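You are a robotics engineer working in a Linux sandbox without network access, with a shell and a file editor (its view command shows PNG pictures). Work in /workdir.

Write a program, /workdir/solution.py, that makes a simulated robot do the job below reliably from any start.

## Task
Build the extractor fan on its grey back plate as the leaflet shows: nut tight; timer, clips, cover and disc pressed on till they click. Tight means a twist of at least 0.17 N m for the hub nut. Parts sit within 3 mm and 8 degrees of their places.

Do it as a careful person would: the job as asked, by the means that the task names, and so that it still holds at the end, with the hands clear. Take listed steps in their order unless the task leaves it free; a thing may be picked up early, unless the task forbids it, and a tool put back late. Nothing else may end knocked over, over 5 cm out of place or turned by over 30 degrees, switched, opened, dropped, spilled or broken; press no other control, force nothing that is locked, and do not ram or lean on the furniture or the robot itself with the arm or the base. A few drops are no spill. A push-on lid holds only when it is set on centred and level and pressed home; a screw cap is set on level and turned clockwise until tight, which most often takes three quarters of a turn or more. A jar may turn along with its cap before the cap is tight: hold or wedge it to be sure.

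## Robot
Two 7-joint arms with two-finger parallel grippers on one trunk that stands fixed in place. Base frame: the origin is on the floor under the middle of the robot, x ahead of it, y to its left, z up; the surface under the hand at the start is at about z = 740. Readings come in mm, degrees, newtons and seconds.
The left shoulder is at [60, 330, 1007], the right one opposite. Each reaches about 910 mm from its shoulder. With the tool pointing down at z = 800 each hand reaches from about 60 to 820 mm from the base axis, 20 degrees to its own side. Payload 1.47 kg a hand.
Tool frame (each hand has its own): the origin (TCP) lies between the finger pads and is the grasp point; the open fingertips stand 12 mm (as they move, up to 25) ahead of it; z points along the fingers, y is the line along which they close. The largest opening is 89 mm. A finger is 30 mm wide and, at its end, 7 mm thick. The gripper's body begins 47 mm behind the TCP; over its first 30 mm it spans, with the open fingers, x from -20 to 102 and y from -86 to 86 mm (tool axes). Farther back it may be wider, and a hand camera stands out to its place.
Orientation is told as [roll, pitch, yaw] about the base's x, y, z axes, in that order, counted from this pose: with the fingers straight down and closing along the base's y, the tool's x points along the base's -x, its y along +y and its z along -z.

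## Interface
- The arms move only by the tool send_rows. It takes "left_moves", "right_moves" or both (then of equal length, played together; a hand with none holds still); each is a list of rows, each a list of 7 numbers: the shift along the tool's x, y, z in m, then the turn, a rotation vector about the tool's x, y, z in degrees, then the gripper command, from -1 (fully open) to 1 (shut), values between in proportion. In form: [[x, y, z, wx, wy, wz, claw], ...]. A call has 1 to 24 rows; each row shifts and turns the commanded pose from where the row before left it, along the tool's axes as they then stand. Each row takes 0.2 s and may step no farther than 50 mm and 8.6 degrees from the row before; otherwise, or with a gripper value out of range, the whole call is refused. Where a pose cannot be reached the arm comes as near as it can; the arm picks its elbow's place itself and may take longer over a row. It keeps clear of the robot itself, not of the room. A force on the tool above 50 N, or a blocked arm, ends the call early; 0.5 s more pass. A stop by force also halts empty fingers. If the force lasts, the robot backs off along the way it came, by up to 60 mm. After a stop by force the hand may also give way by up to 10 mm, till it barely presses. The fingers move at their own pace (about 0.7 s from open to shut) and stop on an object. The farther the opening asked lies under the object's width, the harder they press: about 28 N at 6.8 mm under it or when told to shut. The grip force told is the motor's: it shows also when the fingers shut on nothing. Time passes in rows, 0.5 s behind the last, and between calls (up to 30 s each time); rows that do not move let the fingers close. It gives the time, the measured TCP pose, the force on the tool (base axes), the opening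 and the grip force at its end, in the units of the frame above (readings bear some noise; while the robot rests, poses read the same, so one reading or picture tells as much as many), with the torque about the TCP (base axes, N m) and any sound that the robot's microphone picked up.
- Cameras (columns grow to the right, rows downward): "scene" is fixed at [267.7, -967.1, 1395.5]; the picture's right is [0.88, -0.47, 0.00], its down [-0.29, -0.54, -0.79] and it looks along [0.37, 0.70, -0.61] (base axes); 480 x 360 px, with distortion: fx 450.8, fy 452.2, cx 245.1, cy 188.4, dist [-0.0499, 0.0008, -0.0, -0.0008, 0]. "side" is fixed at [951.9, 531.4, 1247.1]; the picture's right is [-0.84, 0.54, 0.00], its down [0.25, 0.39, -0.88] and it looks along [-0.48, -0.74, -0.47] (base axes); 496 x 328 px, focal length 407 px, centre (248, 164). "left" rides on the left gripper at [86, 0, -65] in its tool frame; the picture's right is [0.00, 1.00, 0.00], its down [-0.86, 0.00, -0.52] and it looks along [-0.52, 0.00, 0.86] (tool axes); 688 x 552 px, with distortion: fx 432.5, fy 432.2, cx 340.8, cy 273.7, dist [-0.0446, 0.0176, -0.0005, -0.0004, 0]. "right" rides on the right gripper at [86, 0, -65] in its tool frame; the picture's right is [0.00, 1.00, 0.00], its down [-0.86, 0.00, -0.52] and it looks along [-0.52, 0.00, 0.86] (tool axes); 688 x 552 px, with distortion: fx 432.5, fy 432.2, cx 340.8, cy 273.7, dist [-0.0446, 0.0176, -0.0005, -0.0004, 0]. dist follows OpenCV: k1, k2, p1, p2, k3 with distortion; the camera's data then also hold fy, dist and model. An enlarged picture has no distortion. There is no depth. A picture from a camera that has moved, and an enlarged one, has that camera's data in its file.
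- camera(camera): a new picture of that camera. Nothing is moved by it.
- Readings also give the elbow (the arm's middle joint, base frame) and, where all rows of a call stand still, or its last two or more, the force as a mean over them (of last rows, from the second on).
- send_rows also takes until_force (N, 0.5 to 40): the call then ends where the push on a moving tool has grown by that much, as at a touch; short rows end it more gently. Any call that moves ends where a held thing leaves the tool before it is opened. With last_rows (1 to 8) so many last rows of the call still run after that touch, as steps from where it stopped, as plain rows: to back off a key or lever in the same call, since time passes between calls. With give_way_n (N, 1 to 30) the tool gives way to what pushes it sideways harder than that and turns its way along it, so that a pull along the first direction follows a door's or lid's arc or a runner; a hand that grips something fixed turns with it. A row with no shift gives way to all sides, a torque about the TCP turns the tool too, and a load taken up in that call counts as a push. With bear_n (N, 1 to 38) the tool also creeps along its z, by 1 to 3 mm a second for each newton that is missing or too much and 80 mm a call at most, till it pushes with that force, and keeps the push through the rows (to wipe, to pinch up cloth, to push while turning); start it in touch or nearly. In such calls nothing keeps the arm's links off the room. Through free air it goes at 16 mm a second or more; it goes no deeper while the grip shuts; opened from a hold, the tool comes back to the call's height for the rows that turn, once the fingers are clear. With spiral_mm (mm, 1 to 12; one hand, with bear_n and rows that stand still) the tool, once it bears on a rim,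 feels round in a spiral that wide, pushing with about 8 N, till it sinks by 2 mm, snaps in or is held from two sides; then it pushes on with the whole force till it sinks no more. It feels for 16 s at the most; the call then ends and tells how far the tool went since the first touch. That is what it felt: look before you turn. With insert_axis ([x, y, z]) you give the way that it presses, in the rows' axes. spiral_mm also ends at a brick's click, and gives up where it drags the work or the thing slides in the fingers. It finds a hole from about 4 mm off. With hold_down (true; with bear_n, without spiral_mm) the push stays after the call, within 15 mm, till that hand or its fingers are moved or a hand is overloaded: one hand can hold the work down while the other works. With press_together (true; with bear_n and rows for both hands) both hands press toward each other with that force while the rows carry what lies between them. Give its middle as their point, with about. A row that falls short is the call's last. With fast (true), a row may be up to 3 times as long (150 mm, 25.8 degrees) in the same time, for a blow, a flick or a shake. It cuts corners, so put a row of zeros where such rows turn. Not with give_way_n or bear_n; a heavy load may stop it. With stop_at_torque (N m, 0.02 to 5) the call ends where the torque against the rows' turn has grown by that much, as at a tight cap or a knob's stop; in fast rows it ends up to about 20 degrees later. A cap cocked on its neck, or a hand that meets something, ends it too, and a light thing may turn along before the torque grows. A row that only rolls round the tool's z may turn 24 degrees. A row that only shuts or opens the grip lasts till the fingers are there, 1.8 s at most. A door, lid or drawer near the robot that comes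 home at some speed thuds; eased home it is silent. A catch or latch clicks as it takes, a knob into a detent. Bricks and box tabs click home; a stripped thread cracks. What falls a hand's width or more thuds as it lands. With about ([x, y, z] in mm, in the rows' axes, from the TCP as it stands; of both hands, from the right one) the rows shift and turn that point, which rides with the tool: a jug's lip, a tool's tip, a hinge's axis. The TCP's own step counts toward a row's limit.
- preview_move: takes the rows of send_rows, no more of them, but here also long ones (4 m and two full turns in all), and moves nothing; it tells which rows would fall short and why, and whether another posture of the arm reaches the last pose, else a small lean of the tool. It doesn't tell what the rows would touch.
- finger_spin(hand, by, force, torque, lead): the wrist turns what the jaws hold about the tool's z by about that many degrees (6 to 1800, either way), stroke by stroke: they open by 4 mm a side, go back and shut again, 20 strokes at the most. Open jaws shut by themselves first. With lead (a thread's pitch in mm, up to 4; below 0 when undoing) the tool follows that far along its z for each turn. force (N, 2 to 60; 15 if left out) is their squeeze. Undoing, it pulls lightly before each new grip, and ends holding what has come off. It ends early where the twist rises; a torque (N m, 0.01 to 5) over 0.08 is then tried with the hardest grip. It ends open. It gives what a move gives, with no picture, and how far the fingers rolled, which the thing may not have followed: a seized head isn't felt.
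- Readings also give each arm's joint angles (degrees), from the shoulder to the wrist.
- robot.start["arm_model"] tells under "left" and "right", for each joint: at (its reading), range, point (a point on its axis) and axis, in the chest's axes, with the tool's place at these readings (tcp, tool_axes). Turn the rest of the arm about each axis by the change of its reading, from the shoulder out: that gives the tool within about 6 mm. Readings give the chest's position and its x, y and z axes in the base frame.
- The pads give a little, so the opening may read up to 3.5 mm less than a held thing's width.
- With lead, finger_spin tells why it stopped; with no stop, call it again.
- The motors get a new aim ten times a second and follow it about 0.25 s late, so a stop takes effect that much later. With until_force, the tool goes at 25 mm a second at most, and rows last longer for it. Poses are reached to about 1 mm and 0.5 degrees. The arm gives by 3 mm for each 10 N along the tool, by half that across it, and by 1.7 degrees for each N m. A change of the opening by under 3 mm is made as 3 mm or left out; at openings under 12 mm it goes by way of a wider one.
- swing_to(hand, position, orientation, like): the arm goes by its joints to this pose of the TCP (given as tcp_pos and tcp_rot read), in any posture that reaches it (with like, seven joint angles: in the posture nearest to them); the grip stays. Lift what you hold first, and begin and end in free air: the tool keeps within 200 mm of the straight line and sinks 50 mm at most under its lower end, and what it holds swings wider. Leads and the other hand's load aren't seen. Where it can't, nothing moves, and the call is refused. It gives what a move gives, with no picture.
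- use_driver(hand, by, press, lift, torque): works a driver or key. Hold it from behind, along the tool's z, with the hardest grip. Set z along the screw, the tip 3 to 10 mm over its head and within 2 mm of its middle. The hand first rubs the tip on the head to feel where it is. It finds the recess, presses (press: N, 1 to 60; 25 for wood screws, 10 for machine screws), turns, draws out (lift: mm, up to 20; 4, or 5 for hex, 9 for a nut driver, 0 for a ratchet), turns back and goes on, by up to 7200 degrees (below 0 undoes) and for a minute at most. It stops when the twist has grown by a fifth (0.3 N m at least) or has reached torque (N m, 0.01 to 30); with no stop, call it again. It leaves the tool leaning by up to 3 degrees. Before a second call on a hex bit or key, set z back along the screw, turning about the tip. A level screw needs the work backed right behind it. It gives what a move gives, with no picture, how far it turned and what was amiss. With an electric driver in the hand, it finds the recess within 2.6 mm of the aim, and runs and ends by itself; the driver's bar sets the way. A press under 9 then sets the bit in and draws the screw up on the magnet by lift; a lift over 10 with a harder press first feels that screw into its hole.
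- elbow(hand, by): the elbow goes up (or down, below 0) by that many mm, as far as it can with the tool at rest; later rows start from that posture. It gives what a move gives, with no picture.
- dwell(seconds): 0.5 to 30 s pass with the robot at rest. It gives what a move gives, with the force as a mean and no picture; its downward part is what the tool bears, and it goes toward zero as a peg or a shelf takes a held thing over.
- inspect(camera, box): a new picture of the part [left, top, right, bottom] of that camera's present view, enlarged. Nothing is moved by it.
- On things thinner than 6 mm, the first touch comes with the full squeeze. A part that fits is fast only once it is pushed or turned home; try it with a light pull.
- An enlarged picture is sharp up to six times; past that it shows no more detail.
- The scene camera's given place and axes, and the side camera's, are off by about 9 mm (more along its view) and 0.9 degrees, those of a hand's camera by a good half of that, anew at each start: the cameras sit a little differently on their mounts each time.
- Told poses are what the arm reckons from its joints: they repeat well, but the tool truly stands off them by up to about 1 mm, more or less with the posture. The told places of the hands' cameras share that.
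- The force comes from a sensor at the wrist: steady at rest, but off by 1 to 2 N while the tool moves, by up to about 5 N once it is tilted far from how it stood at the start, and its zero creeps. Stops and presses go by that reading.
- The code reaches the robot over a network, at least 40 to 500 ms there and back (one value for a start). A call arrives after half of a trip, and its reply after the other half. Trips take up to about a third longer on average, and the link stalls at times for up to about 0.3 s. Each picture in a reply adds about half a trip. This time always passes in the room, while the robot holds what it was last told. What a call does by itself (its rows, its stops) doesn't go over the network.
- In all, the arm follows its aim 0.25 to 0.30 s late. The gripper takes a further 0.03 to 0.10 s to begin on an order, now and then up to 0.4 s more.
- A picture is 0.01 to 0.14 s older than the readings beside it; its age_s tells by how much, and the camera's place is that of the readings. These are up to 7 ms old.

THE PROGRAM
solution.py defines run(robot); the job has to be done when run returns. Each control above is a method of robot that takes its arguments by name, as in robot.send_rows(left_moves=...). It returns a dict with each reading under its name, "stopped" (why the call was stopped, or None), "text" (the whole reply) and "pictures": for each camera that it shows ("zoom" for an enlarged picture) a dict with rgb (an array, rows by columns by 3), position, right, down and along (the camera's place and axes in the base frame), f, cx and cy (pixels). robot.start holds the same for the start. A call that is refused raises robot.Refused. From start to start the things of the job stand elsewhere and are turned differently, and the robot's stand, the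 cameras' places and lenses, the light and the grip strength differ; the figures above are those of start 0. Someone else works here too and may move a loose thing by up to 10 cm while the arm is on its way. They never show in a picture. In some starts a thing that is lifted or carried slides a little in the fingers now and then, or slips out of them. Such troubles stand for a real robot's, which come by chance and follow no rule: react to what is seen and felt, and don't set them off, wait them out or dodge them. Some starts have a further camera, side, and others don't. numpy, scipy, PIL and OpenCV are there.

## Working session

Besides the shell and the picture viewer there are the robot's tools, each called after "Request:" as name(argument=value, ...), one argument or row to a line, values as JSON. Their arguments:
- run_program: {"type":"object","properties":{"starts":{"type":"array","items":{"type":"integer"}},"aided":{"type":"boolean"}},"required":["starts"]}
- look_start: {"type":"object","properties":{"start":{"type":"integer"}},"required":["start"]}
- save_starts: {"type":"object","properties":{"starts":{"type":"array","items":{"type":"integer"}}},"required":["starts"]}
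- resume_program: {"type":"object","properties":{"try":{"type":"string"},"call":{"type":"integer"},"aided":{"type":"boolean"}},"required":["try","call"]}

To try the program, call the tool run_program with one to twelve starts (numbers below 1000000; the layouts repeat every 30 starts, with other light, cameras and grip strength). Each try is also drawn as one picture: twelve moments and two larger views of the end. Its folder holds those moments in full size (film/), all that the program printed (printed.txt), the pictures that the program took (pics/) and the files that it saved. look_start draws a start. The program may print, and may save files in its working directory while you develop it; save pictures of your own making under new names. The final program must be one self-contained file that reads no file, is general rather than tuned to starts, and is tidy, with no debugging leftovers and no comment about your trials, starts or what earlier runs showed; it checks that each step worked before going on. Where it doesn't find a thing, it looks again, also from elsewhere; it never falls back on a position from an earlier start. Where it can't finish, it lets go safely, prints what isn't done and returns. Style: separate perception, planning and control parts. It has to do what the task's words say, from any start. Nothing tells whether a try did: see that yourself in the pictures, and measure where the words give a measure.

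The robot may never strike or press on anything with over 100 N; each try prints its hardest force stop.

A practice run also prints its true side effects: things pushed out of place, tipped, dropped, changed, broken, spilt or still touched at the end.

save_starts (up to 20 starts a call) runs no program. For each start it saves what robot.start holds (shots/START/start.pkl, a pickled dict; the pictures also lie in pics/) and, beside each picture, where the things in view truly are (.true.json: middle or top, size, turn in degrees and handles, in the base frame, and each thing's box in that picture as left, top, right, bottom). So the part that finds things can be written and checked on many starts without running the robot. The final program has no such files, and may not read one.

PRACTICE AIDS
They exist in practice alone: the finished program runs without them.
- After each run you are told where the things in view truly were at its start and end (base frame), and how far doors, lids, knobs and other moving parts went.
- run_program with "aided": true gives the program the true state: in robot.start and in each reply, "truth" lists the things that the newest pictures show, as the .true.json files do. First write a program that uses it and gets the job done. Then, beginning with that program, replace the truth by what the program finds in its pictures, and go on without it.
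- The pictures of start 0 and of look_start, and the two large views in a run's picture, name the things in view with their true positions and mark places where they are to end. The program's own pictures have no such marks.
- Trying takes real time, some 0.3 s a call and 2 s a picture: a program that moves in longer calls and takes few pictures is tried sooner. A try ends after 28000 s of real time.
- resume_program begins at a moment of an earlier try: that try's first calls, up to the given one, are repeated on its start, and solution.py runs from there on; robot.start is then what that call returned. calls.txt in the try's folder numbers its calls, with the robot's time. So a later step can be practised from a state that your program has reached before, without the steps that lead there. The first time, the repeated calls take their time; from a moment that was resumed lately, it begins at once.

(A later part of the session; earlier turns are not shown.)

```bash
cd /workdir && cat src/3_percept.py | head -c 29000
```

```text
# ======================================================================================
# Perception
# ======================================================================================

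NOMINAL_MOUNT = pose((86.4, 0, -64.8), (0, -31.13, 0)) @ pose(turn=(0, 0, 90))
LEAST_SCORE = 0.3


class View:
    """A hand camera's picture, freed of distortion, and the pose that it was taken from."""

    def __init__(self, picture, tool, gap, mount, faint=3.5):
        self.rgb, self.tool, self.gap, self.camera = picture['rgb'], tool, gap, tool @ mount
        self.faint = faint     # edges of a lesser slope count for little
        self.focal, self.centre = picture['f'], np.array([picture['cx'], picture['cy']])
        self.size = self.rgb.shape[1::-1]
        if picture.get('dist') is not None:
            lens = np.array([[self.focal, 0, self.centre[0]], [0, picture['fy'], self.centre[1]], [0, 0, 1]])
            ideal = lens.copy()
            ideal[1, 1] = self.focal
            maps = cv2.initUndistortRectifyMap(lens, np.array(picture['dist'], float), None, ideal,
                                               self.size, cv2.CV_32FC1)
            self.rgb = cv2.remap(self.rgb, *maps, cv2.INTER_CUBIC, borderMode=cv2.BORDER_REPLICATE)
        self.tone = cv2.GaussianBlur(16 * np.sqrt(self.rgb.astype(np.float32) + 4), (0, 0), 0.9)

    @cached_property
    def hues(self):
        """The hue and the brightness of each pixel."""
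        red, green, blue = np.moveaxis(2 * np.log(self.tone[..., :3] / 16), 2, 0)
        return np.dstack([red - green, blue - green, green])

    @cached_property
    def wood(self):
        usual = np.array([0.26, -0.43, 4.7])
        woody = self.hues[(abs(self.hues - usual) < (0.16, 0.15, 0.9)).all(axis=2)]
        return np.median(woody, axis=0) if len(woody) > 5000 else usual

    @cached_property
    def tints(self):
        """The hues, counted from that of the table's wood."""
        return (self.hues - self.wood).astype(np.float32)

    @cached_property
    def field(self):
        return edge_field(self.tone, self.faint, 1.2)

    @cached_property
    def unmasked(self):
        """1 where the picture shows the room, 0 where it shows the fingers."""
        mask = np.ones(self.size[::-1], np.float32)
        for box in finger_solids(self.gap).solids:
            corners = list(itertools.product(*((box.at[k] - box.half[k], box.at[k] + box.half[k]) for k in (0, 1)),
                                             (box.bottom, box.top)))
            hull = cv2.convexHull(self.project(carry(self.tool, corners))[0].astype(np.int32))
            cv2.fillConvexPoly(mask, hull, 0)
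        return cv2.erode(mask, np.ones((7, 7)), borderValue=0)

    def reduced(self, point, grain, colour):
        """The same view with pixels at least this large at a point, and with a colour's outline brought out."""
        scale = min(1.0, self.project(point)[1] / self.focal / grain)
        rgb, stain = (cv2.resize(image, None, fx=scale, fy=scale, interpolation=cv2.INTER_AREA)
                      for image in (self.rgb, colour_map(self, colour)))
        cx, cy = (self.centre + 0.5) * scale - 0.5
        view = View({'rgb': rgb, 'f': self.focal * scale, 'cx': cx, 'cy': cy}, self.tool, self.gap,
                    inv(self.tool) @ self.camera, 6.0)
        view.wood, view.tone = self.wood, np.dstack([view.tone, 50 * cv2.GaussianBlur(stain, (0, 0), 0.9)])
        return view

    def plane_map(self, corner, z, step):
        """The homography from a level plane, in steps from a corner, to the picture."""
        plane = np.array([[step, 0, corner[0]], [0, step, corner[1]], [0, 0, z], [0, 0, 1]])
        lens = np.array([[self.focal, 0, self.centre[0]], [0, self.focal, self.centre[1]], [0, 0, 1]])
        return lens @ (inv(self.camera) @ plane)[:3]

    def project(self, points):
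        """The pixels and depths of points in the base frame."""
        local = carry(inv(self.camera), points)
        depths = np.maximum(local[..., 2], 1.0)
        return local[..., :2] / depths[..., None] * self.focal + self.centre, depths

    def shows(self, pixels, margin=4):
        return ((pixels > margin) & (pixels < np.subtract(self.size, margin + 1))).all(axis=-1)

    def hidden(self, points, others):
        """Which points lie behind the fingers or behind one of the other things."""
        hidden = np.zeros(len(points), bool)
        for shape, place in [(finger_solids(self.gap), self.tool)] + [(o.kind.shape, o.place) for o in others]:
            back = inv(place)
            hidden |= shape.hides(carry(back, points), carry(back, self.camera[:3, 3]))
        return hidden

    def edges(self, shape, place, others=None):
        """The visible edge points of a shape: base frame, pixel, normal in the picture, depth."""
        eye = carry(inv(place), self.camera[:3, 3])
        local, tangents = shape.edges_from(eye)
        points = carry(place, local)
        pixels, depths = self.project(points)
        ways = self.project(carry(place, local + 0.1 * tangents))[0] - pixels
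        lengths = norm(ways, axis=1)
        keep = self.shows(pixels) & (lengths > 0.025 * self.focal / depths) & ~shape.hides(local, eye)
        if others is not None:
            keep &= ~self.hidden(points, others)
        normals = ways[keep, ::-1] * (-1, 1) / lengths[keep, None]
        return points[keep], pixels[keep], normals, depths[keep]

    def nearest_edges(self, pixels, normals, reach):
        """Along each normal, the offset (pixels) and strength of the likeliest edge within reach."""
        steps = np.arange(-reach - 2, reach + 3, dtype=np.float32)
        lines = pixels[:, None] + normals[:, None] * steps[None, :, None]
        along = (normals[:, ::-1] * (-1, 1))[:, None]
        profiles = sum(sample(self.tone, lines + k * along) for k in (-1.2, 0, 1.2)) / 3
        slopes = norm(profiles[:, 2:] - profiles[:, :-2], axis=2) / 2
        before, middle, after, steps = slopes[:, :-2], slopes[:, 1:-1], slopes[:, 2:], steps[2:-2]
        peaks = np.where((middle >= after) & (middle > before), middle, 0)
        best = np.arange(len(pixels)), np.argmax(np.sqrt(peaks) * np.exp(-1.5 * (steps / reach) ** 2), axis=1)
        fine = 0.5 * (before - after)[best] / np.minimum((before - 2 * middle + after)[best], -1e-6)
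        return steps[best[1]] + np.clip(fine, -1, 1), peaks[best]


def sample(image, pixels):
    pixels = pixels.astype(np.float32)
    return cv2.remap(image, pixels[..., 0], pixels[..., 1], cv2.INTER_LINEAR, borderMode=cv2.BORDER_REPLICATE)


def fit_edges(shape, place, views, spread, reaches, others=None, pivot=(0, 0, 0)):
    """Moves a shape till its edges lie on those in the views. Gives the pose and its support (0 to 1).

    spread says how far the pose may be off, along and about its own axes through the pivot;
    reaches are the distances (mm) over which edges are sought, round by round.
    """
    spread = np.array(spread, float)
    free = spread > 0
    start, shift, support = place @ pose(pivot), np.zeros(6), 0.0
    for reach in reaches:
        rows, misses, weights, grains = [], [], [], []
        frame = start @ pose(shift[:3], shift[3:])
        for view in views:
            points, pixels, normals, depths = view.edges(shape, frame @ inv(pose(pivot)), others)
            if not len(points):
                continue
            grain = depths / view.focal
            offsets, strengths = view.nearest_edges(pixels, normals, max(2, round(reach / np.median(grain))))
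            slant = ((pixels - view.centre) * normals).sum(axis=1) / view.focal
            pushes = np.c_[normals, -slant] @ view.camera[:3, :3].T @ frame[:3, :3]
            rows.append(np.c_[pushes, np.radians(np.cross(carry(inv(frame), points), pushes))][:, free])
            misses.append(offsets * grain)
            weights.append(strengths ** 2 / (strengths ** 2 + 2.5 ** 2))
            grains.append(grain)
        if sum(map(len, rows)) < 12:
            return place, 0.0
        rows, misses, weights, grains = map(np.concatenate, (rows, misses, weights, grains))
        scale, step = np.maximum(0.6 * grains, reach / 4), np.zeros(free.sum())
        for _ in range(8):
            trust = weights / (1 + ((misses - rows @ step) / scale) ** 2) / (2 * scale) ** 2
            step = np.linalg.solve(rows.T @ (rows * trust[:, None]) + np.diag(spread[free] ** -2),
                                   rows.T @ (trust * misses) - shift[free] / spread[free] ** 2)
        shift[free] += step
        support = np.mean(weights * np.exp(-((misses - rows @ step) / np.maximum(grains, 0.3)) ** 2))
    return start @ pose(shift[:3], shift[3:]) @ inv(pose(pivot)), support


def edge_field(tone, faint, blur):
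    """The direction of the edges in a picture, as a vector of twice their angle; long where they are plain."""
    across, down = (cv2.Sobel(tone, cv2.CV_32F, *order, scale=1 / 8) for order in ((1, 0), (0, 1)))
    xx, yy, xy = (across ** 2).sum(axis=2), (down ** 2).sum(axis=2), (across * down).sum(axis=2)
    return cv2.GaussianBlur(np.dstack([xx - yy, 2 * xy]) / (xx + yy + faint ** 2)[..., None], (0, 0), blur)


def doubled(normals):
    return np.c_[normals[:, 0] ** 2 - normals[:, 1] ** 2, 2 * normals[:, 0] * normals[:, 1]]


def sweep(shape, places, shifts, views, others=None):
    """Of these poses, each moved by each of the shifts, the one whose edges agree best with the views'.

    Gives it with its score, in which the edges of each direction count alike.
    """
    best, best_score = places[0], 0.0
    for place in places:
        scores = np.zeros(len(shifts))
        for view in views:
            points, _, normals, _ = view.edges(shape, place, others)
            shares = (normals @ inv(normals.T @ normals + np.eye(2)) * normals).sum(axis=1) / 2
            for first in range(0, len(shifts) if len(points) >= 12 else 0, 4000):
                pixels = view.project(points + shifts[first:first + 4000, None])[0]
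                agreement = (sample(view.field, pixels) * doubled(normals)).sum(axis=2) * view.shows(pixels)
                scores[first:first + 4000] += agreement @ shares / len(views)
        if scores.max() > best_score:
            best, best_score = pose(shifts[scores.argmax()]) @ place, scores.max()
    return best, best_score


def grid(*axes):
    """All combinations of offsets; each axis is given as (half range, step)."""
    return np.array(list(itertools.product(*(np.arange(-(half // step), half // step + 1) * step
                                             for half, step in axes))), float)


def find_mount(whole, enlarged):
    """How a camera truly sits on its hand, from the outline of the open fingers, and the support.

    The views come with the nominal mount.
    """
    fingers = finger_outline()
    shifts = grid((16, 1), (16, 1), (32, 2)) @ whole.camera[:3, :3].T
    whole.field = edge_field(whole.tone, 9, 2.5)
    place, _ = sweep(fingers, [whole.tool], shifts, [whole])
    place, _ = fit_edges(fingers, place, [whole], (3, 3, 3, 1, 1, 1), (2, 1.5, 1))
    place, support = fit_edges(fingers, place, enlarged, (3, 3, 3, 1, 1, 1), (0.8, 0.5, 0.3, 0.3))
    return inv(place) @ whole.camera, support


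def likeness(tints, colour):
    """How well each tint matches a colour, from 0 to 1."""
    matt, glossy, (dark, bright) = map(np.float32, colour)
    way = glossy - matt
    share = np.clip((tints[..., :2] - matt) @ way / max(way @ way, 1e-6), 0, 1)
    miss = (((tints[..., :2] - matt - share[..., None] * way) / np.float32((0.07, 0.11))) ** 2).sum(axis=-1)
    return np.exp(-miss - ((tints[..., 2] - np.clip(tints[..., 2], dark, bright)) / 0.15) ** 2)


@lru_cache(maxsize=24)
def colour_map(view, colour):
    return likeness(view.tints, colour)


def top_view(views, colour, z, region, step):
    """The edges and a colour in a level plane, as a mean over all views that show each spot."""
    corner, size = region[0], tuple(((np.subtract(region[1], region[0])) / step).astype(int) + 1)
    sums = np.zeros(size[::-1] + (4,), np.float32)
    for view in views:
        homography = view.plane_map(corner, z, step)
        columns, rows = np.meshgrid(*map(np.arange, size), sparse=True)
        depths = homography[2, 0] * columns + homography[2, 1] * rows + homography[2, 2]
        shrink = step * view.focal / max(view.camera[2, 3] - z, 50) / 1.3

        def lay(image):
            if shrink > 1.2:
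                image = cv2.GaussianBlur(image, (0, 0), 0.45 * shrink)
            return cv2.warpPerspective(image, homography, size, flags=cv2.INTER_LINEAR | cv2.WARP_INVERSE_MAP)

        seen = cv2.erode(lay(view.unmasked), np.ones((3, 3))) * ((depths > 20) & (depths < 750))
        if seen.any():
            layers = [edge_field(lay(view.tone), 4, 1.0), lay(colour_map(view, colour)), np.ones_like(seen)]
            sums += np.dstack(layers) * seen[..., None]
    return sums[..., :3] / np.maximum(sums[..., 3:], 1)


def face_template(kind, yaw, step):
    """What top_view is correlated with: the face's edges, and its colour against the rim round it."""
    rim = 4 + kind.size / 8
    reach = int((kind.size + 2 * rim + norm(kind.face.at)) / step) + 1
    spots = np.stack(np.meshgrid(*[np.arange(-reach, reach + 1) * step] * 2), axis=-1)
    turn = upright(0, 0, 0, yaw)[:2, :2]
    distances = kind.face.level_distance(spots @ turn)
    within, around = distances < 0, (distances > rim / 3) & (distances < 2 * rim)
    template = np.zeros(distances.shape + (3,), np.float32)
    template[..., 2] = within / within.sum() - 0.6 * around / around.sum()
    level = (abs(kind.shape.points[:, 2] - kind.face.top) < 5.5) & (kind.shape.tangents[:, 2] == 0)
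    columns, rows = (np.round(kind.shape.points[level, :2] @ turn.T / step).astype(int) + reach).T
    np.add.at(template[..., :2], (rows, columns), -doubled(kind.shape.tangents[level, :2] @ turn.T) / level.sum())
    return template


def proposals(views, kind, level, region, count):
    """The likeliest places in a region for things of a kind that stand upright at this level."""
    step = 2.5 if kind.size > 60 else 1.5 if kind.size > 14 else 1.0
    margin = 1.3 * kind.size
    region = np.add(region, [[-margin], [margin]])
    plane = top_view(views, kind.colour, level + kind.face.top, region, step)
    yaws = kind.yaws(np.degrees(2.2 * step / kind.size)) if len(kind.face.half) == 2 else [0.0]
    if kind is LEAFLET:
        yaws = np.arange(-120, -60, 1.5)
    scores, best_yaws = np.full(plane.shape[:2], -9.0), np.zeros(plane.shape[:2])
    for yaw in yaws:
        template = face_template(kind, yaw, step)
        score = sum(cv2.filter2D(plane[..., k], -1, template[..., k], borderType=cv2.BORDER_CONSTANT)
                    for k in range(3))
        best_yaws[score > scores] = yaw
        scores = np.maximum(scores, score)
    border = int(margin / step)
    scores = np.pad(scores[border:-border, border:-border], border, constant_values=-9)
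    places = []
    while len(places) < count and scores.max() > 0.25:
        row, column = np.unravel_index(scores.argmax(), scores.shape)
        places.append(upright(*(region[0] + step * np.array([column, row])), level, best_yaws[row, column]))
        cv2.circle(scores, (int(column), int(row)), int(min(kind.size + 6, 40) / step), -9, -1)
    return places


def face_colour(view, kind, place, others=()):
    """How well the picture has the kind's colour where its face would be; None if that is out of sight."""
    spots = grid(*[(kind.size, kind.size / 5)] * 2) + kind.face.at
    spots = spots[(kind.face.level_distance(spots) < -1) & (norm(spots - kind.face.at, axis=1) >= kind.face.bore)]
    points = carry(place, np.c_[spots, np.full(len(spots), kind.face.top)])
    pixels = view.project(points)[0]
    pixels = pixels[view.shows(pixels) & ~view.hidden(points, others)]
    if len(pixels) < 0.3 * len(points):
        return None
    return likeness(sample(view.tints, pixels[:, None]), kind.colour).mean()


def wood_around(view, kind, place, others):
    """How much of the ground round a thing looks like the table's top."""
    local = (kind.radius + 9) * heading(np.arange(0, 360, 10)).T
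    local = np.c_[local, np.zeros(len(local))]
    points = carry(place, local)
    pixels = view.project(points)[0]
    pixels = pixels[view.shows(pixels) & ~view.hidden(points, others + [Thing(kind, place)])]
    return likeness(sample(view.tints, pixels[:, None]), WOOD).mean() if len(pixels) else 0.0


def examine(views, kind, place, others, span=5):
    """Fits a kind near a place. Its score tells how well edges and colour agree."""
    views = [view for view in views if face_colour(view, kind, place, others) is not None]
    if not views:
        return Thing(kind, place, 0.0)
    best = max(views, key=lambda view: len(view.edges(kind.shape, place, others)[0])
               / np.sqrt(norm(view.camera[:3, 3] - place[:3, 3])))
    if len(kind.face.half) == 1:
        turns = kind.yaws(4)
    else:
        turns = np.arange(-2, 3) * np.degrees(1.5 / kind.size)
        turns = np.r_[turns, turns + 180] if kind.name == PLATE.name else turns
    place, _ = sweep(kind.shape, [place @ upright(0, 0, 0, turn) for turn in turns],
                     grid((span, 1), (span, 1), (0, 1)), [best], others)
    place, support = fit_edges(kind.shape, place, views, (3, 3, 0.4, 0, 0, 3 if kind.period else 0),
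                               (2.5, 1.5, 1.0), others)
    colour = max(face_colour(view, kind, place, others) or 0.0 for view in views)
    ground = 1.0
    if kind.size < 60 and abs(place[2, 3] - TABLE_Z) < 2:
        ground = max(wood_around(view, kind, place, others) for view in views)
    return Thing(kind, place, support * min(1.0, colour / 0.55) * min(1.0, ground / 0.5))


def overlap(first, second):
    """Whether the middle of either thing lies within the other."""
    return any(min(a.kind.shape.clearances(carry(inv(a.place), b.place[:3, 3] + (0, 0, 1)))) < 0
               for a, b in ((first, second), (second, first)))


def find_things(views, wanted, region, known):
    """Finds the wanted things (kind: number) in a region, besides the known ones. Large things go first."""
    found = []
    for large in (True, False):
        others = known + found
        candidates = [examine(views, kind, place, others)
                      for kind, number in wanted.items() if (kind.size > 60) == large
                      for place in proposals(views, kind, TABLE_Z, region, number + 3)]
        for thing in sorted(candidates, key=lambda candidate: -candidate.score):
            if (thing.score > LEAST_SCORE and sum(other.kind is thing.kind for other in found) < wanted[thing.kind]
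                    and not any(overlap(thing, other) for other in known + found)):
                found.append(thing)
    return found


def refit(thing, views, others, span):
    """A known thing as new views show it, within a span of where it was."""
    kind = thing.kind
    turns = np.arange(-4, 5) * 1.5 / np.radians(max(kind.size, 40)) if kind.period else [0]
    place, _ = sweep(kind.shape, [thing.place @ upright(0, 0, 0, turn) for turn in turns],
                     grid((span, 0.6), (span, 0.6), (0, 1)), views[:1], others)
    place, support = fit_edges(kind.shape, place, views, (2, 2, 0.5, 0, 0, 2 if kind.period else 0),
                               (1.2, 0.8, 0.5, 0.4), others)
    return Thing(kind, place, support)


def refit_held(thing, views):
    """A thing in the fingers as new views show it. It may have slid down and turned between the pads.

    One camera hardly tells a small thing's slide from a shift along the pads, so only a plain slide counts.
    """
    kind = thing.kind
    turns = range(-14, 15) if kind.period else [0]
    slides = grid((0, 1), (0.7, 0.7), (5.5, 0.25)) @ views[0].tool[:3, :3].T - (0, 0, 3.5)
    place, _ = sweep(kind.shape, [thing.place @ upright(0, 0, 0, turn) for turn in turns], slides, views[:1], [])
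    slide, sight = thing.place[2, 3] - place[2, 3], thing.middle - views[0].camera[:3, 3]
    if slide < 1.6:
        place = pose(sight * slide / sight[2]) @ place
    spread = (1.5, 1.5, 0.8 if kind.size > 14 else 0, 0.5, 0.5, 1.5 if kind.period else 0)
    return Thing(kind, *fit_edges(kind.shape, place, views, spread, (1.2, 0.8, 0.5, 0.3, 0.3), [], kind.middle))


def distance_to(things, points, least=0.0):
    """How far the points are from the table and from the things, leaving out solids thinner than least."""
    distances = [points[..., 2] - TABLE_Z]
    for thing in things:
        local = carry(inv(thing.place), points)
        distances += [solid.distance(local) for solid in thing.kind.shape.solids if max(solid.half) > least]
    return np.min(distances, axis=0)


def supports(things):
    return [thing for thing in things if thing.kind is not LEAFLET]


def has_room(kind, middles, others):
    """Whether a part could come to rest with its middle at these points. A pin may pass through it."""
    core = min(*kind.body.half, kind.middle[2])
    return ((distance_to(others, middles, 4.5) > (-0.9 if kind.hollow else 0.6) * core)
            & (middles[..., 2] > TABLE_Z + 0.6 * core)
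            & (distance_to(supports(others), middles) < max(kind.bulk, 0.8 * kind.radius) + 3))


def rests(thing, others):
    """Whether a part in this pose touches the table or a thing, and is not sunk into either."""
    sunk = np.mean(distance_to(others, carry(thing.place, thing.kind.plain.points), 4.5) < -3)
    return (has_room(thing.kind, thing.middle, others) and sunk < 0.1
            and distance_to(supports(others), carry(thing.place, thing.kind.shape.hull)).min() < 6)


def coloured(view, kind, middles):
    """How much of a part's colour a view shows round each of these points."""
    shown = colour_map(view, kind.colour) * view.unmasked
    core = min(*kind.body.half, kind.middle[2]) * view.focal / (view.camera[2, 3] - TABLE_Z)
    pixels = view.project(middles)[0]
    blurred = cv2.GaussianBlur(shown, (0, 0), 0.6 * core)
    return blurred[tuple(np.clip(pixels, 0, np.subtract(view.size, 1)).astype(int).T[::-1])] * view.shows(pixels)


def likely_middles(views, kind, region, others):
    """Where the middle of a part might be in a region, as far as its colour and the other things tell."""
    step = kind.bulk / 5
    axes = [np.arange(low, high, step) for low, high in np.transpose(region)]
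    middles = np.stack(np.meshgrid(*axes, np.arange(TABLE_Z + 5, TABLE_Z + 140, 2 * step)), axis=-1).reshape(-1, 3)
    middles = middles[sum(coloured(view, kind, middles) > 0.3 for view in views) >= 2]
    return middles[has_room(kind, middles, others)]


def lying_poses(kind):
    """All the ways that a part's plain body can be turned, in coarse steps, with its middle at the origin."""
    yaws = kind.yaws(15) if len(kind.body.half) == 2 else [0]
    return [pose(turn=(*tilt * heading(way), 0)) @ upright(*-kind.middle, yaw) for tilt in range(0, 181, 15)
            for way in np.linspace(0, 360, int(23.9 * np.sin(np.radians(tilt))) + 1, endpoint=False) for yaw in yaws]


def lettered(views, kind, place):
    """How much ink the pictures show where a part's lettering would be."""
    ink, ways = 0.0, heading(np.arange(0, 360, 3)).T
    for view in views if kind.lettering else ():
        eye = carry(inv(place), view.camera[:3, 3]) - kind.middle
        facing = kind.body.half[0] * ways[ways @ eye[:2] > 0.25 * norm(eye)]
        if len(facing):
            points = [np.c_[facing, np.full(len(facing), z)] for z in np.linspace(*kind.lettering, 16)]
            brightness = sample(view.tints, view.project(carry(place, points))[0])[..., 2]
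            ink += np.maximum(np.minimum(brightness[0], brightness[-1]) - brightness - 0.1, 0).sum() / 20
    return ink


def countersunk(views, kind, place):
    """How plainly the pictures show the mouth of a part's bore where its foot would be; below 0 if it is missing."""
    steps, ways = [], np.c_[heading(np.arange(0, 360, 6)).T, np.zeros(60)]
    for view in views if kind.mouth else ():
        eye = carry(inv(place), view.camera[:3, 3])
        if eye[2] < -0.12 * norm(eye):
            rings = carry(place, np.multiply.outer((kind.mouth - 0.45, kind.mouth + 0.45), ways))
            within, without = sample(view.tints, view.project(rings)[0])[..., 2]
            steps.append(abs(within - without).mean() - 0.12)
    return 1.5 * np.median(steps) if steps else 0.0


def nearest_views(views, point):
    """The three views that show a point best."""
    showing = [view for view in views if view.shows(view.project(point)[0])]
    return sorted(showing, key=lambda view: view.project(point)[1] + norm(view.camera[:2, 3] - point[:2]))[:3]


def distinct(things, count):
    """The best few of these guesses at a part, leaving out those that are much like a better one."""
    kept = []
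    for thing in sorted(things, key=lambda thing: -thing.score):
        if len(kept) < count and not any(norm(thing.middle - other.middle) < thing.kind.bulk / 2
                                         and abs(thing.place[:3, 2] @ other.place[:3, 2]) > 0.9 for other in kept):
            kept.append(thing)
    return kept


def rough_guesses(views, kind, middles):
    """For each way that a part's plain body can be turned, the best of these middles, which lie close together."""
    centre = middles.mean(axis=0)
    coarse = [view.reduced(centre, kind.bulk / 11, kind.colour) for view in nearest_views(views, centre)]
    for turned in lying_poses(kind) if len(coarse) > 1 else ():
        lowest = middles[:, 2] + carry(turned, kind.plain.points)[:, 2].min()
        shifts = middles[lowest > TABLE_Z - kind.bulk / 4] - centre
        if len(shifts):
            yield Thing(kind, *sweep(kind.plain, [pose(centre) @ turned], shifts, coarse))


def plausibility(kind, place, views, others):
    """How well the views show a part's body: its colour, and its edges in their worst direction."""
    scores = []
    for view in views:
        shifted, _ = fit_edges(kind.plain, place, [view], (0.5, 0.5, 0.5, 0, 0, 0), (1.2, 0.8), others)
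        _, pixels, normals, _ = view.edges(kind.plain, shifted, others)
        if len(pixels) >= 20:
            offsets, strengths = view.nearest_edges(pixels, normals, 3)
            weights = strengths ** 2 / (strengths ** 2 + 3 ** 2) * np.exp(-(offsets / 1.5) ** 2)
            shares = np.linalg.eigvals(inv(normals.T @ normals + np.eye(2)) @ (normals.T * weights) @ normals).real
            within = pixels.mean(axis=0) + np.multiply.outer((0.4, 0.6, 0.8), pixels - pixels.mean(axis=0))
            scores.append(shares.min() * min(1.0, likeness(sample(view.tints, within), kind.colour).mean() / 0.5))
    return np.mean(scores) if len(scores) > 1 else 0.0


def fit_body(guess, views, others):
    """Fits a part's plain body from a rough guess."""
    kind, place, grain = guess.kind, guess.place, guess.kind.bulk / 11
    for size in (grain, grain / 2, grain / 3):
        some = [view.reduced(guess.middle, size, kind.colour) for view in nearest_views(views, guess.middle)]
        place, _ = fit_edges(kind.plain, place, some, (grain, grain, grain, 6, 6, 6 * (len(kind.body.half) - 1)),
                             np.array([3, 2, 2]) * size, others, kind.middle)
    return Thing(kind, place, plausibility(kind, place, some, others))


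def fit_whole(guess, views, others):
    """Fits a part from the pose of its plain body, telling its top from its foot."""
    kind, grain, fits = guess.kind, guess.kind.bulk / 11, []
    coarse, fine = ([view.reduced(guess.middle, size, kind.colour) for view in nearest_views(views, guess.middle)]
                    for size in (grain / 2, min(grain / 4, 0.6)))
    for start in (guess.place, guess.place @ pose(2 * kind.middle, (180, 0, 0))):
        turns = kind.yaws(5) if len(kind.body.half) == 1 else [0]
        start, _ = sweep(kind.shape, [start @ upright(0, 0, 0, turn) for turn in turns],
                         grid((0, 1), (0, 1), (2, 1)) @ start[:3, :3].T, coarse, others)
        fits.append(Thing(kind, *fit_edges(kind.shape, start, fine, (1.5, 1.5, 1.5, 3, 3, 3 if kind.period else 0),
                                           (max(grain / 2, 1.2), 1.0, 0.8, 0.5), others, kind.middle)))
    upward = 9 if kind is COVER else 0.02
    best = max(fits, key=lambda fit: (fit.score + upward * fit.place[2, 2] + lettered(fine, kind, fit.place)
                                      + countersunk(nearest_views(views, guess.middle), kind, fit.place)))
    return replace(best, score=(plausibility(kind, best.place, fine, others) + best.score) / 2)


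def perched(views, kind, region, others):
    """Guesses at a part that lies flat on one of the large things, where its colour may not stand out."""
    tops = [other.place[2, 3] + other.kind.face.top for other in supports(others) if other.kind.size > 60]
    return [Thing(kind, place) for top in tops for place in proposals(views, kind, top, region, 3)]


def find_stray(views, kind
```

```bash
cd /workdir && cat src/3_percept.py | tail -c +29001; cat src/9_dev.py; cat resume.sh; cat dev/x/lost.py; cat drops.sh
```

```text
, region, others, hints):
    """The ways in which a part might stand, lean or lie in a region, the likeliest first."""
    middles, guesses = likely_middles(views, kind, region, others), []
    patches = (middles[:, :2] - region[0]) // (2.5 * kind.bulk)
    for patch in np.unique(patches, axis=0):
        guesses += distinct(rough_guesses(views, kind, middles[(patches == patch).all(axis=1)]), 10)
    bodies = [fit_body(guess, views, others) for guess in [*hints, *distinct(guesses, 60)]]
    bodies = [body for body in bodies if body.score > LEAST_SCORE and has_room(kind, body.middle, others)]
    fits = [fit_whole(body, views, others) for body in distinct(bodies, 6)]
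    return distinct([fit for fit in fits if rests(fit, others)], 4)


class Table:
    """The table's top: how far each spot of it lies from its edge."""
    REGION = ((170, -780), (990, 560))
    STEP = 4

    def __init__(self, views):
        bare = top_view(views, WOOD, TABLE_Z, self.REGION, self.STEP)[..., 2]
        bare = cv2.morphologyEx((bare > 0.3).astype(np.uint8), cv2.MORPH_CLOSE, np.ones((11, 11)))
        self.inset = self.inset_of(bare)

    def inset_of(self, bare):
        bare = cv2.morphologyEx(bare, cv2.MORPH_OPEN, np.ones((7, 7)))
        outlines, _ = cv2.findContours(bare, cv2.RETR_EXTERNAL, cv2.CHAIN_APPROX_SIMPLE)
        wide = [outline for outline in outlines if cv2.contourArea(outline) * self.STEP ** 2 > 200 ** 2]
        if wide:
            cv2.fillConvexPoly(bare, cv2.convexHull(np.vstack(wide)), 1)
        return self.STEP * cv2.distanceTransform(np.pad(bare, 1), cv2.DIST_L2, 5)[1:-1, 1:-1]

    def inset_at(self, points):
        cells = np.clip((points[..., :2] - self.REGION[0]) // self.STEP, 0, np.subtract(self.inset.shape[::-1], 1))
        return self.inset[tuple(cells.astype(int).T[::-1])]

    def free_spots(self, kind, things):
        """Spots where a thing of this kind can stand, and by how much the edge and the things cramp each."""
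        rows, columns = 5 * np.array(np.nonzero(self.inset[::5, ::5] > max(kind.radius + 15, 40)))
        spots = np.c_[np.c_[columns, rows] * self.STEP + self.REGION[0], np.full(len(rows), TABLE_Z)]
        gaps, cramps = np.full(len(spots), np.inf), np.maximum(75 - self.inset[rows, columns], 0)
        for thing in things:
            local = carry(inv(thing.place), spots)
            for solid in thing.kind.shape.solids:
                gap = solid.level_distance(local) - kind.radius
                gaps, cramps = np.minimum(gaps, gap), np.maximum(cramps, 35 + min(solid.top, 90) * 0.6 - gap)
        return spots[gaps > 10, :2], cramps[gaps > 10]


# DEV-BEGIN
import pickle, re
np.set_printoptions(suppress=True, precision=2, linewidth=200)
_n = [0, 0]
def six(T): return np.r_[T[:3, 3], turn_of(T)]
def log(*a):
    with open('log.txt', 'a') as f: print(*[round(float(x), 2) if isinstance(x, (float, np.floating)) else x for x in a], file=f)
def trace(arm, r):
    s = arm.side
    extra = [l for l in r['text'].split('\n') if l and not re.match(r'(time|left_|right_|chest|(left|right) joints allow)', l)]
    log('   .', r['time'], s[0], np.array(r[s + '_tcp_pos']), np.array(r[s + '_tcp_rot']), 'F', np.array(r[s + '_force']), 'T', r[s + '_wrist_torque'][2], 'g', r[s + '_finger_gap'], r[s + '_grip_force'], 'j', np.array(r[s + '_joint angles']).round().astype(int), *extra)
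def keep(name, views, things, others):
    _n[0] += 1
    ims = []
    for v in views:
        im = v.rgb[..., ::-1].copy()
        for t in things:
            for u in v.edges(t.kind.shape, t.place, others)[1]: cv2.circle(im, (int(u[0] * 16), int(u[1] * 16)), 18, (0, 255, 0), -1, cv2.LINE_AA, 4)
        ims.append(cv2.copyMakeBorder(im, 0, 600 - im.shape[0], 0, 0, 0)[:560])
    cv2.imwrite(f'k{_n[0]:03d}_{name}_{things[0].kind.name.split()[-1] if things else ""}.jpg', np.hstack(ims) if len(ims) != 8 else np.vstack([np.hstack(ims[:4]), np.hstack(ims[4:])]))
    pickle.dump(([(cv2.imencode('.jpg', v.rgb, [1, 97, cv2.IMWRITE_JPEG_SAMPLING_FACTOR, cv2.IMWRITE_JPEG_SAMPLING_FACTOR_444])[1], v.focal, v.centre, v.tool, v.gap, v.camera) for v in views], [(t.kind.name, t.place) for t in things], [(t.kind.name, t.place) for t in others], _n[1]), open(f'k{_n[0]:03d}.pkl', 'wb'))
    log('keep', _n[0], name)
class Counted:
    def __init__(self, robot): self._r = robot; self.n = 0; self.drop = None
    def __getattr__(self, k):
        v = getattr(self._r, k)
        if k in ('start', 'Refused'): return v
        def f(*a, **kw):
            key = [x for x in kw if x.endswith('_moves')]
            if self.drop is not None and key and len(kw[key[0]]) > 3:
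                rows = kw[key[0]]; i = min(len(rows) - 1, int(self.drop[0] * len(rows)))
                rows = [list(x) for x in rows[:i + 3]]
                for x in rows[i:]: x[6] = float(np.clip((44.6 - self.drop[1] - 4) / 44.3, -1, 1))
                kw[key[0]] = rows; log('DROP at row', i); self.drop = None
            r = v(*a, **kw); self.n += 1; self.last = r; return r
        return f
def save_state(job, tag):
    _n[1] = len(job.done)
    ix = {id(t): i for i, t in enumerate(job.things)}; n = job.builder.robot.n
    d = dict(n=n, origin={s: a.origin for s, a in job.arms.items()}, things=[(t.kind.name, t.place) for t in job.things], room=np.minimum(job.table.inset, 250).astype(np.uint8), builder=job.builder.side, done=len(job.done),
             arms={s: (a.mount, a.opening, a.aim, ix.get(id(a.load)), a.grip, a.width) for s, a in job.arms.items()})
    pickle.dump(d, open(f's_{tag}.pkl' if not isinstance(tag, int) else f's_{tag}_{n}.pkl', 'wb')); log('state', tag, n)
def load_state(job):
    import base64, zlib
    if 'RESUME' not in globals(): return False
    d = pickle.loads(zlib.decompress(base64.b64decode(RESUME))); K = {k.name: k for k in KINDS}
    job.things = [Thing(K[n], p) for n, p in d['things']]; job.table = Table.__new__(Table); job.table.inset = job.table.inset_of((d['room'] > 0).astype(np.uint8)); job.builder = job.arms[d['builder']]
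    job.builder.robot.n = d['n']
    for s, (m, c, aim, l, g, *w) in d['arms'].items():
        a = job.arms[s]; a.mount, a.opening, a.aim, a.load, a.grip, a.width = m, c if w else 44.6 - 44.3 * c, aim, None if l is None else job.things[l], g, w[0] if w else 0
    for a in job.arms.values(): a.origin = d.get('origin', {}).get(a.side)
    if 'fitted' in d:
        job.things = [t for i, t in enumerate(job.things) if i not in [f[1] for f in d['fitted']]]; d['done'] = len(d['fitted'])
    _n[1] = d['done']; job.done = STEPS[:d['done']]; job.work = [t for t in job.things if t.kind is PLATE][0]; job.work.kind = assembly(job.done)
    return True
# DEV-END

#!/bin/sh
# resume.sh RUN TAG [experiment.py]: solution.py that goes on from a saved state
cd /workdir; ./build.sh solution.py
python3 - "$1" "$2" <<'P'
import sys,base64,zlib,pickle
b=open(f'runs/{sys.argv[1]}/s_{sys.argv[2]}.pkl','rb').read()
open('solution.py','a').write('\nRESUME = %r\n'%base64.b64encode(zlib.compress(b)).decode())
print('call',pickle.loads(b)['n'])
P
[ -n "$3" ] && cat "$3" >> solution.py
true

def experiment(job):
    for a in job.arms.values(): a.aim = a.tool.copy(); a.calibrated = True; a.opening = a.gap
    kind = STEPS[len(job.done)].kind
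    t = min((t for t in job.things if t.kind is kind), key=lambda t: apart(t.place, job.work.place))
    t.place, t.lost = upright(*job.builder.tool[:2, 3], TABLE_Z), True
    n = len(job.done)
    for k in range(8):
        try:
            job.recover(); log('=====', kind.name)
            job.fit(STEPS[n], job.take(STEPS[n])); return
        except Trouble as e: log('TROUBLE', e)
#!/bin/sh
# drops.sh STEPS SEED SPAN: solution.py that lets go of these steps' parts on the way
cd /workdir; ./build.sh solution.py; printf '\nDROPS = %s\nSEED = %s\nSPAN = %s\n' "$1" "$2" "$3" >> solution.py; cat dev/x/drops.py >> solution.py
```

Request:
run_program(
  starts=[220],
)

```text
start 220: the program ran to its end; ended at 800 s after 471 calls; force stops 0; side effects: none; picture: runs/059_start220/film.png
truly, at the start (base frame, mm): fan back plate middle [368.0, -175.0, 755.0], turned 179.0 degrees; motor mount middle [440.0, -368.0, 745.0], turned 31.0 degrees; motor mount middle [696.0, 26.0, 745.0], turned -52.0 degrees; motor mount middle [308.0, 88.0, 745.0], turned 88.0 degrees; fan motor middle [462.0, 61.0, 773.0], turned 124.0 degrees; impeller middle [681.0, 179.0, 753.0], turned -101.0 degrees; draught shutter middle [530.0, 231.0, 750.0], turned -164.0 degrees; capacitor middle [573.0, -101.0, 760.0], turned 144.0 degrees; push clip middle [399.0, -20.0, 747.0], turned 78.0 degrees; push clip middle [627.0, -31.0, 747.0], turned 175.0 degrees; push clip middle [378.0, 107.0, 747.0], turned 62.0 degrees; hub nut middle [553.0, -20.0, 746.0], turned 145.0 degrees; timer module middle [540.0, 161.0, 752.0], turned 52.0 degrees; grille cover middle [596.0, -282.0, 791.0], turned 7.0 degrees; trim disc middle [345.0, -405.0, 749.0], turned -180.0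 degrees; leaflet middle [837.0, -154.0, 873.0], turned -94.0 degrees
truly, at the end (base frame, mm): fan back plate middle [370.0, -172.0, 755.0], turned 179.0 degrees; motor mount middle [330.0, -171.0, 749.0], turned 172.0 degrees; fan motor middle [376.0, -163.0, 788.0], turned 58.0 degrees; impeller middle [369.0, -172.0, 796.0], turned -150.0 degrees; draught shutter middle [432.0, -173.0, 754.0], turned 179.0 degrees; capacitor middle [301.0, -220.0, 764.0], turned 142.0 degrees; push clip middle [330.0, -171.0, 766.0], turned 18.0 degrees; push clip middle [389.0, -207.0, 766.0], turned -59.0 degrees; hub nut middle [370.0, -172.0, 816.0], turned 137.0 degrees; timer module middle [301.0, -126.0, 756.0], turned 179.0 degrees; grille cover middle [370.0, -172.0, 795.0], turned -1.0 degrees; trim disc middle [370.0, -172.0, 840.0], turned -135.0 degrees
```

```bash
cd /workdir && cat dev/d32.py && cat dev/d15.py && ls runs/058_start34 | tr '\n' ' ' && grep -n -E "DROP|TROUBLE|guesses|closer|state|=====|rescue" runs/058_start34/log.txt | tail -50 | cut -c1-330
```

```text
from d15 import *
for f in sys.argv[1:]:
    V,T,O=load('../runs/'+f+'.pkl'); kind=T[0].kind; spot=V[0].camera[:2,3]; region=spot+np.array([[-1],[1]])*160
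    t0=time.time(); H=perched(V,kind,region,O); print(f,kind.name,[h.middle.round() for h in H],round(time.time()-t0,1))
    F=find_stray(V,kind,region,O,H); print('   ',round(time.time()-t0,1),[desc(f) for f in F])
from d5 import *
import sys,time
def desc(t): return '%s z%s %.2f'%(t.middle.round(1),t.place[:3,2].round(2),t.score)
def closer(f,show=True,verbose=False):
    V,T,O=load(f); g=T[0]; kind=g.kind; t0=time.time()
    ff=lib.fit_body
    def spy(g,views,others):
        t=ff(g,views,others)
        if verbose: print('  ',desc(g),'->',desc(t))
        return t
    lib.fit_body=spy
    F=find_stray(V,kind,g.middle[:2]+np.array([[-1.2],[1.2]])*kind.bulk,O); lib.fit_body=ff
    print(f[8:-4],kind.name,'%.1fs'%(time.time()-t0),' | '.join(map(desc,F)))
    if show: mont([overlay(v,F[:1] or T,O) for v in V],'../pics/m.png',3,.7)
    return V,T,O,F
def search(run,ks,verbose=False):
    V=[]
    for k in ks:
        v,T,O=load(f'../runs/{run}/k{k:03d}.pkl'); V+=v
    kind=T[0].kind; spot=V[0].camera[:2,3]; t0=time.time()
    F=find_stray(V,kind,spot+np.array([[-1],[1]])*(60*len(V)+40),O)
    print(run,ks,kind.name,'%.1fs'%(time.time()-t0),' | '.join(map(desc,F)))
if __name__=='__main__':
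    for f in sys.argv[1:]: closer('../runs/'+f+'.pkl',verbose=True)
calls.txt film film.png k001.pkl k001_survey_cover.jpg k002.pkl k002_refit_capacitor.jpg k003.pkl k003_held_capacitor.jpg k004.pkl k004_refit_plate.jpg k005.pkl k005_refit_plate.jpg k006.pkl k006_seated_capacitor.jpg k007.pkl k007_refit_timer.jpg k008.pkl k008_held_timer.jpg k009.pkl k009_refit_plate.jpg k010.pkl k010_refit_plate.jpg k011.pkl k011_seated_timer.jpg k012.pkl k012_refit_shutter.jpg k013.pkl k013_held_shutter.jpg k014.pkl k014_refit_plate.jpg k015.pkl k015_refit_plate.jpg k016.pkl k016_seated_shutter.jpg k017.pkl k017_refit_mount.jpg k018.pkl k018_held_mount.jpg k019.pkl k019_refit_plate.jpg k020.pkl k020_refit_plate.jpg k021.pkl k021_seated_mount.jpg k022.pkl k022_refit_mount.jpg k023.pkl k023_refit_plate.jpg k024.pkl k024_search_mount.jpg k025.pkl k025_closer_mount.jpg k026.pkl k026_refit_mount.jpg k027.pkl k027_held_mount.jpg k028.pkl k028_refit_plate.jpg k029.pkl k029_refit_plate.jpg k030.pkl k030_seated_mount.jpg k031.pkl k031_refit_mount.jpg k032.pkl k032_refit_mount.jpg k033.pkl k033_held_mount.jpg k034.pkl k034_refit_plate.jpg k035.pkl k035_refit_plate.jpg k036.pkl k036_seated_mount.jpg k037.pkl k037_refit_motor.jpg k038.pkl k038_refit_plate.jpg k039.pkl k039_search_motor.jpg k040.pkl k040_closer_motor.jpg k041.pkl k041_refit_plate.jpg k042.pkl k042_search_motor.jpg k043.pkl k043_closer_motor.jpg k044.pkl k044_refit_motor.jpg k045.pkl k045_held_motor.jpg k046.pkl k046_refit_plate.jpg k047.pkl k047_refit_plate.jpg k048.pkl k048_seated_motor.jpg k049.pkl k049_refit_clip.jpg k050.pkl k050_held_clip.jpg k051.pkl k051_refit_plate.jpg k052.pkl k052_refit_plate.jpg k053.pkl k053_seated_clip.jpg k054.pkl k054_refit_clip.jpg k055.pkl k055_refit_clip.jpg k056.pkl k056_refit_plate.jpg k057.pkl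 k057_search_clip.jpg k058.pkl k058_closer_clip.jpg k059.pkl k059_refit_plate.jpg k060.pkl k060_search_clip.jpg k061.pkl k061_closer_clip.jpg k062.pkl k062_search_clip.jpg k063.pkl k063_search_clip.jpg k064.pkl k064_search_clip.jpg k065.pkl k065_closer_clip.jpg k066.pkl k066_search_clip.jpg log.txt pics printed.txt s_0_35.pkl s_1_54.pkl s_2_84.pkl s_3_102.pkl s_4_124.pkl s_4_155.pkl s_5_173.pkl s_6_210.pkl s_6_275.pkl s_7_293.pkl s_8_321.pkl s_overcapacitor.pkl s_overclip.pkl s_overmotor.pkl s_overmount.pkl s_overshutter.pkl s_overtimer.pkl solution.py 150:===== mount
151:state 3 102
169:state overmount 114
186:===== mount
187:state 4 124
198:DROP at row 11
201:TROUBLE the mount has slipped from the fingers
210:guesses mount [ 469.16 -235.42] [(array([ 450.58, -168.31,  739.94,    0.  ,    0.  ,    0.  ]), np.float64(0.88)), (array([ 450.65, -168.2 ,  739.52,   -0.23,   -0.25,   -0.11]), np.float64(0.87)), (array([ 451.17, -170.63,  751.02, -149.06,  -28.63,    2.51]), np.float64(0.55)), (array([ 455.61, -167.42,  745.22,   12.82, 
218:closer mount [(array([ 450.1 , -169.09,  739.33,   -0.3 ,    0.27,   -0.  ]), np.float64(0.0), np.float64(0.86)), (array([ 450.5 , -162.73,  752.51,  116.53,    2.95,   -5.82]), np.float64(116.0), np.float64(0.31))]
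219:keep 25 closer
220:===== mount
221:state 4 155
239:state overmount 167
251:===== mount
252:state 5 173
287:state overmount 200
304:===== motor
305:state 6 210
316:DROP at row 8
319:TROUBLE the motor has slipped from the fingers
328:guesses motor [ 487.61 -270.11] [(array([ 498.82, -243.16,  743.58,    0.2 ,    0.09,   31.1 ]), np.float64(0.56)), (array([ 428.42, -282.39,  793.1 , -159.64,  -11.86,    7.76]), np.float64(0.53)), (array([ 425.82, -275.66,  772.66,   99.49, -142.42,  -13.65]), np.float64(0.5)), (array([ 499.11, -250.72,  785.33, -145.56,  
336:closer motor [(array([ 498.8 , -243.73,  744.36,    0.02,    0.34,   31.15]), np.float64(0.0), np.float64(0.67)), (array([ 494.9 , -243.61,  773.38,   44.86,  144.62,   40.76]), np.float64(142.0), np.float64(0.28))]
337:keep 40 closer
338:rescue right 0.49 48 12 [ 498.94 -243.66  776.05  -51.26 -172.48    0.36] to [ 490.   -100.    740.13    0.25   -0.08  -87.6 ] 0.24 0.0
361:guesses motor [ 490.28 -100.15] [(array([488.12, -99.46, 739.54,   0.  ,   0.  ,  31.82]), np.float64(0.61)), (array([487.97, -99.25, 737.48,  -0.46,   0.48,  31.94]), np.float64(0.56)), (array([ 430.27, -270.31,  786.04, -140.8 ,   10.14,   43.64]), np.float64(0.41))]
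369:closer motor [(array([487.96, -99.53, 738.75,   0.11,   0.39,  31.94]), np.float64(0.0), np.float64(0.64))]
370:keep 43 closer
371:===== motor
372:state 6 275
390:state overmotor 287
402:===== clip
403:state 7 293
421:state overclip 305
444:===== clip
445:state 8 321
473:DROP at row 16
476:TROUBLE the clip has slipped from the fingers
485:guesses clip [ 467.07 -241.62] [(array([ 475.31, -228.68,  758.5 , -177.99,    0.41,   -3.51]), np.float64(0.61)), (array([ 477.99, -235.33,  753.32,  -87.76,  -25.84,    2.26]), np.float64(0.58)), (array([ 476.  , -233.64,  759.19,    5.77,   -4.68,    0.37]), np.float64(0.54)), (array([ 468.47, -227.83,  761.11,   -7.28,  
493:closer clip [(array([ 475.35, -229.05,  757.99,  179.82,   -0.38,   -1.24]), np.float64(179.0), np.float64(0.74)), (array([ 482.65, -228.88,  756.03,    0.73,  -90.32,    0.72]), np.float64(90.0), np.float64(0.38)), (array([ 475.47, -221.38,  752.55,   46.75,    5.23,  -13.42]), np.float64(47.0), np.float64(0.35)), (array([ 
494:keep 58 closer
495:rescue right 15.23 15 12 [ 477.79 -222.17  775.47 -138.98 -101.02  -13.99] to [ 450.   -120.    754.74 -124.75  -52.91    5.15] 135.4 57.0
514:guesses clip [ 450.3  -120.91] [(array([ 454.15, -126.94,  740.09,    0.  ,    0.  ,    0.  ]), np.float64(0.5)), (array([ 460.75, -123.81,  748.42,  107.75,   -4.59,  -93.27]), np.float64(0.65)), (array([ 451.51, -121.32,  747.12,   90.68,   -5.2 ,   43.43]), np.float64(0.64)), (array([ 455.  , -127.35,  741.67,    1.42,   
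522:closer clip [(array([ 456.89, -133.51,  745.44,  -90.9 ,    4.9 ,   42.75]), np.float64(88.0), np.float64(0.43)), (array([ 460.99, -124.43,  747.64,  107.74,   -5.07,  -93.71]), np.float64(91.0), np.float64(0.39)), (array([ 461.15, -124.5 ,  744.68,   21.28,  -46.98,   -0.86]), np.float64(52.0), np.float64(0.26))]
523:keep 61 closer
526:guesses clip [ 450.3  -120.91] [(array([ 454.13, -127.09,  740.19,    0.  ,    0.  ,    0.  ]), np.float64(0.48)), (array([ 457.1 , -133.16,  746.16,  -78.18,  -40.28,   -4.2 ]), np.float64(0.64)), (array([ 461.32, -124.75,  745.99,   19.74,  -53.76,   -0.72]), np.float64(0.52)), (array([ 454.23, -126.42,  740.77,    4.3 ,  
530:guesses clip [ 450.3  -120.91] [(array([ 454.16, -127.51,  740.28,    0.  ,    0.  ,    0.  ]), np.float64(0.42)), (array([ 456.85, -133.78,  747.06,  -83.78,  -29.11,    6.49]), np.float64(0.58)), (array([ 460.87, -124.38,  746.82,  109.24,   -6.15,  -93.53]), np.float64(0.54)), (array([ 454.7 , -127.44,  742.44,    1.97,  
534:guesses clip [ 450.3  -120.91] [(array([ 455.47, -126.08,  739.96,    0.  ,    0.  ,    0.  ]), np.float64(0.4)), (array([ 456.94, -133.62,  746.75,  -90.15,    4.69,   43.15]), np.float64(0.58)), (array([ 460.34, -124.35,  749.88,   38.27,  -76.35,   -5.2 ]), np.float64(0.53)), (array([ 454.26, -126.69,  742.  ,    4.54,   
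542:closer clip [(array([ 451.15, -121.1 ,  748.79,   93.77,   -4.81,   41.82]), np.float64(91.0), np.float64(0.45)), (array([ 461.06, -124.81,  747.32,  108.52,   -4.96,  -93.94]), np.float64(92.0), np.float64(0.43)), (array([ 452.45, -128.38,  737.95,    0.45,    4.97,   -0.17]), np.float64(5.0), np.float64(0.29))]
543:keep 65 closer
562:guesses clip [ 450.3  -120.91] [(array([ 455.21, -126.58,  740.56,    0.  ,    0.  ,    0.  ]), np.float64(0.4)), (array([ 456.94, -133.62,  746.75,  -90.16,    4.69,   43.14]), np.float64(0.58)), (array([ 460.73, -124.02,  746.4 ,   44.25,  -82.05,   -3.04]), np.float64(0.54)), (array([ 447.86, -129.64,  745.22,  -11.93,   
```

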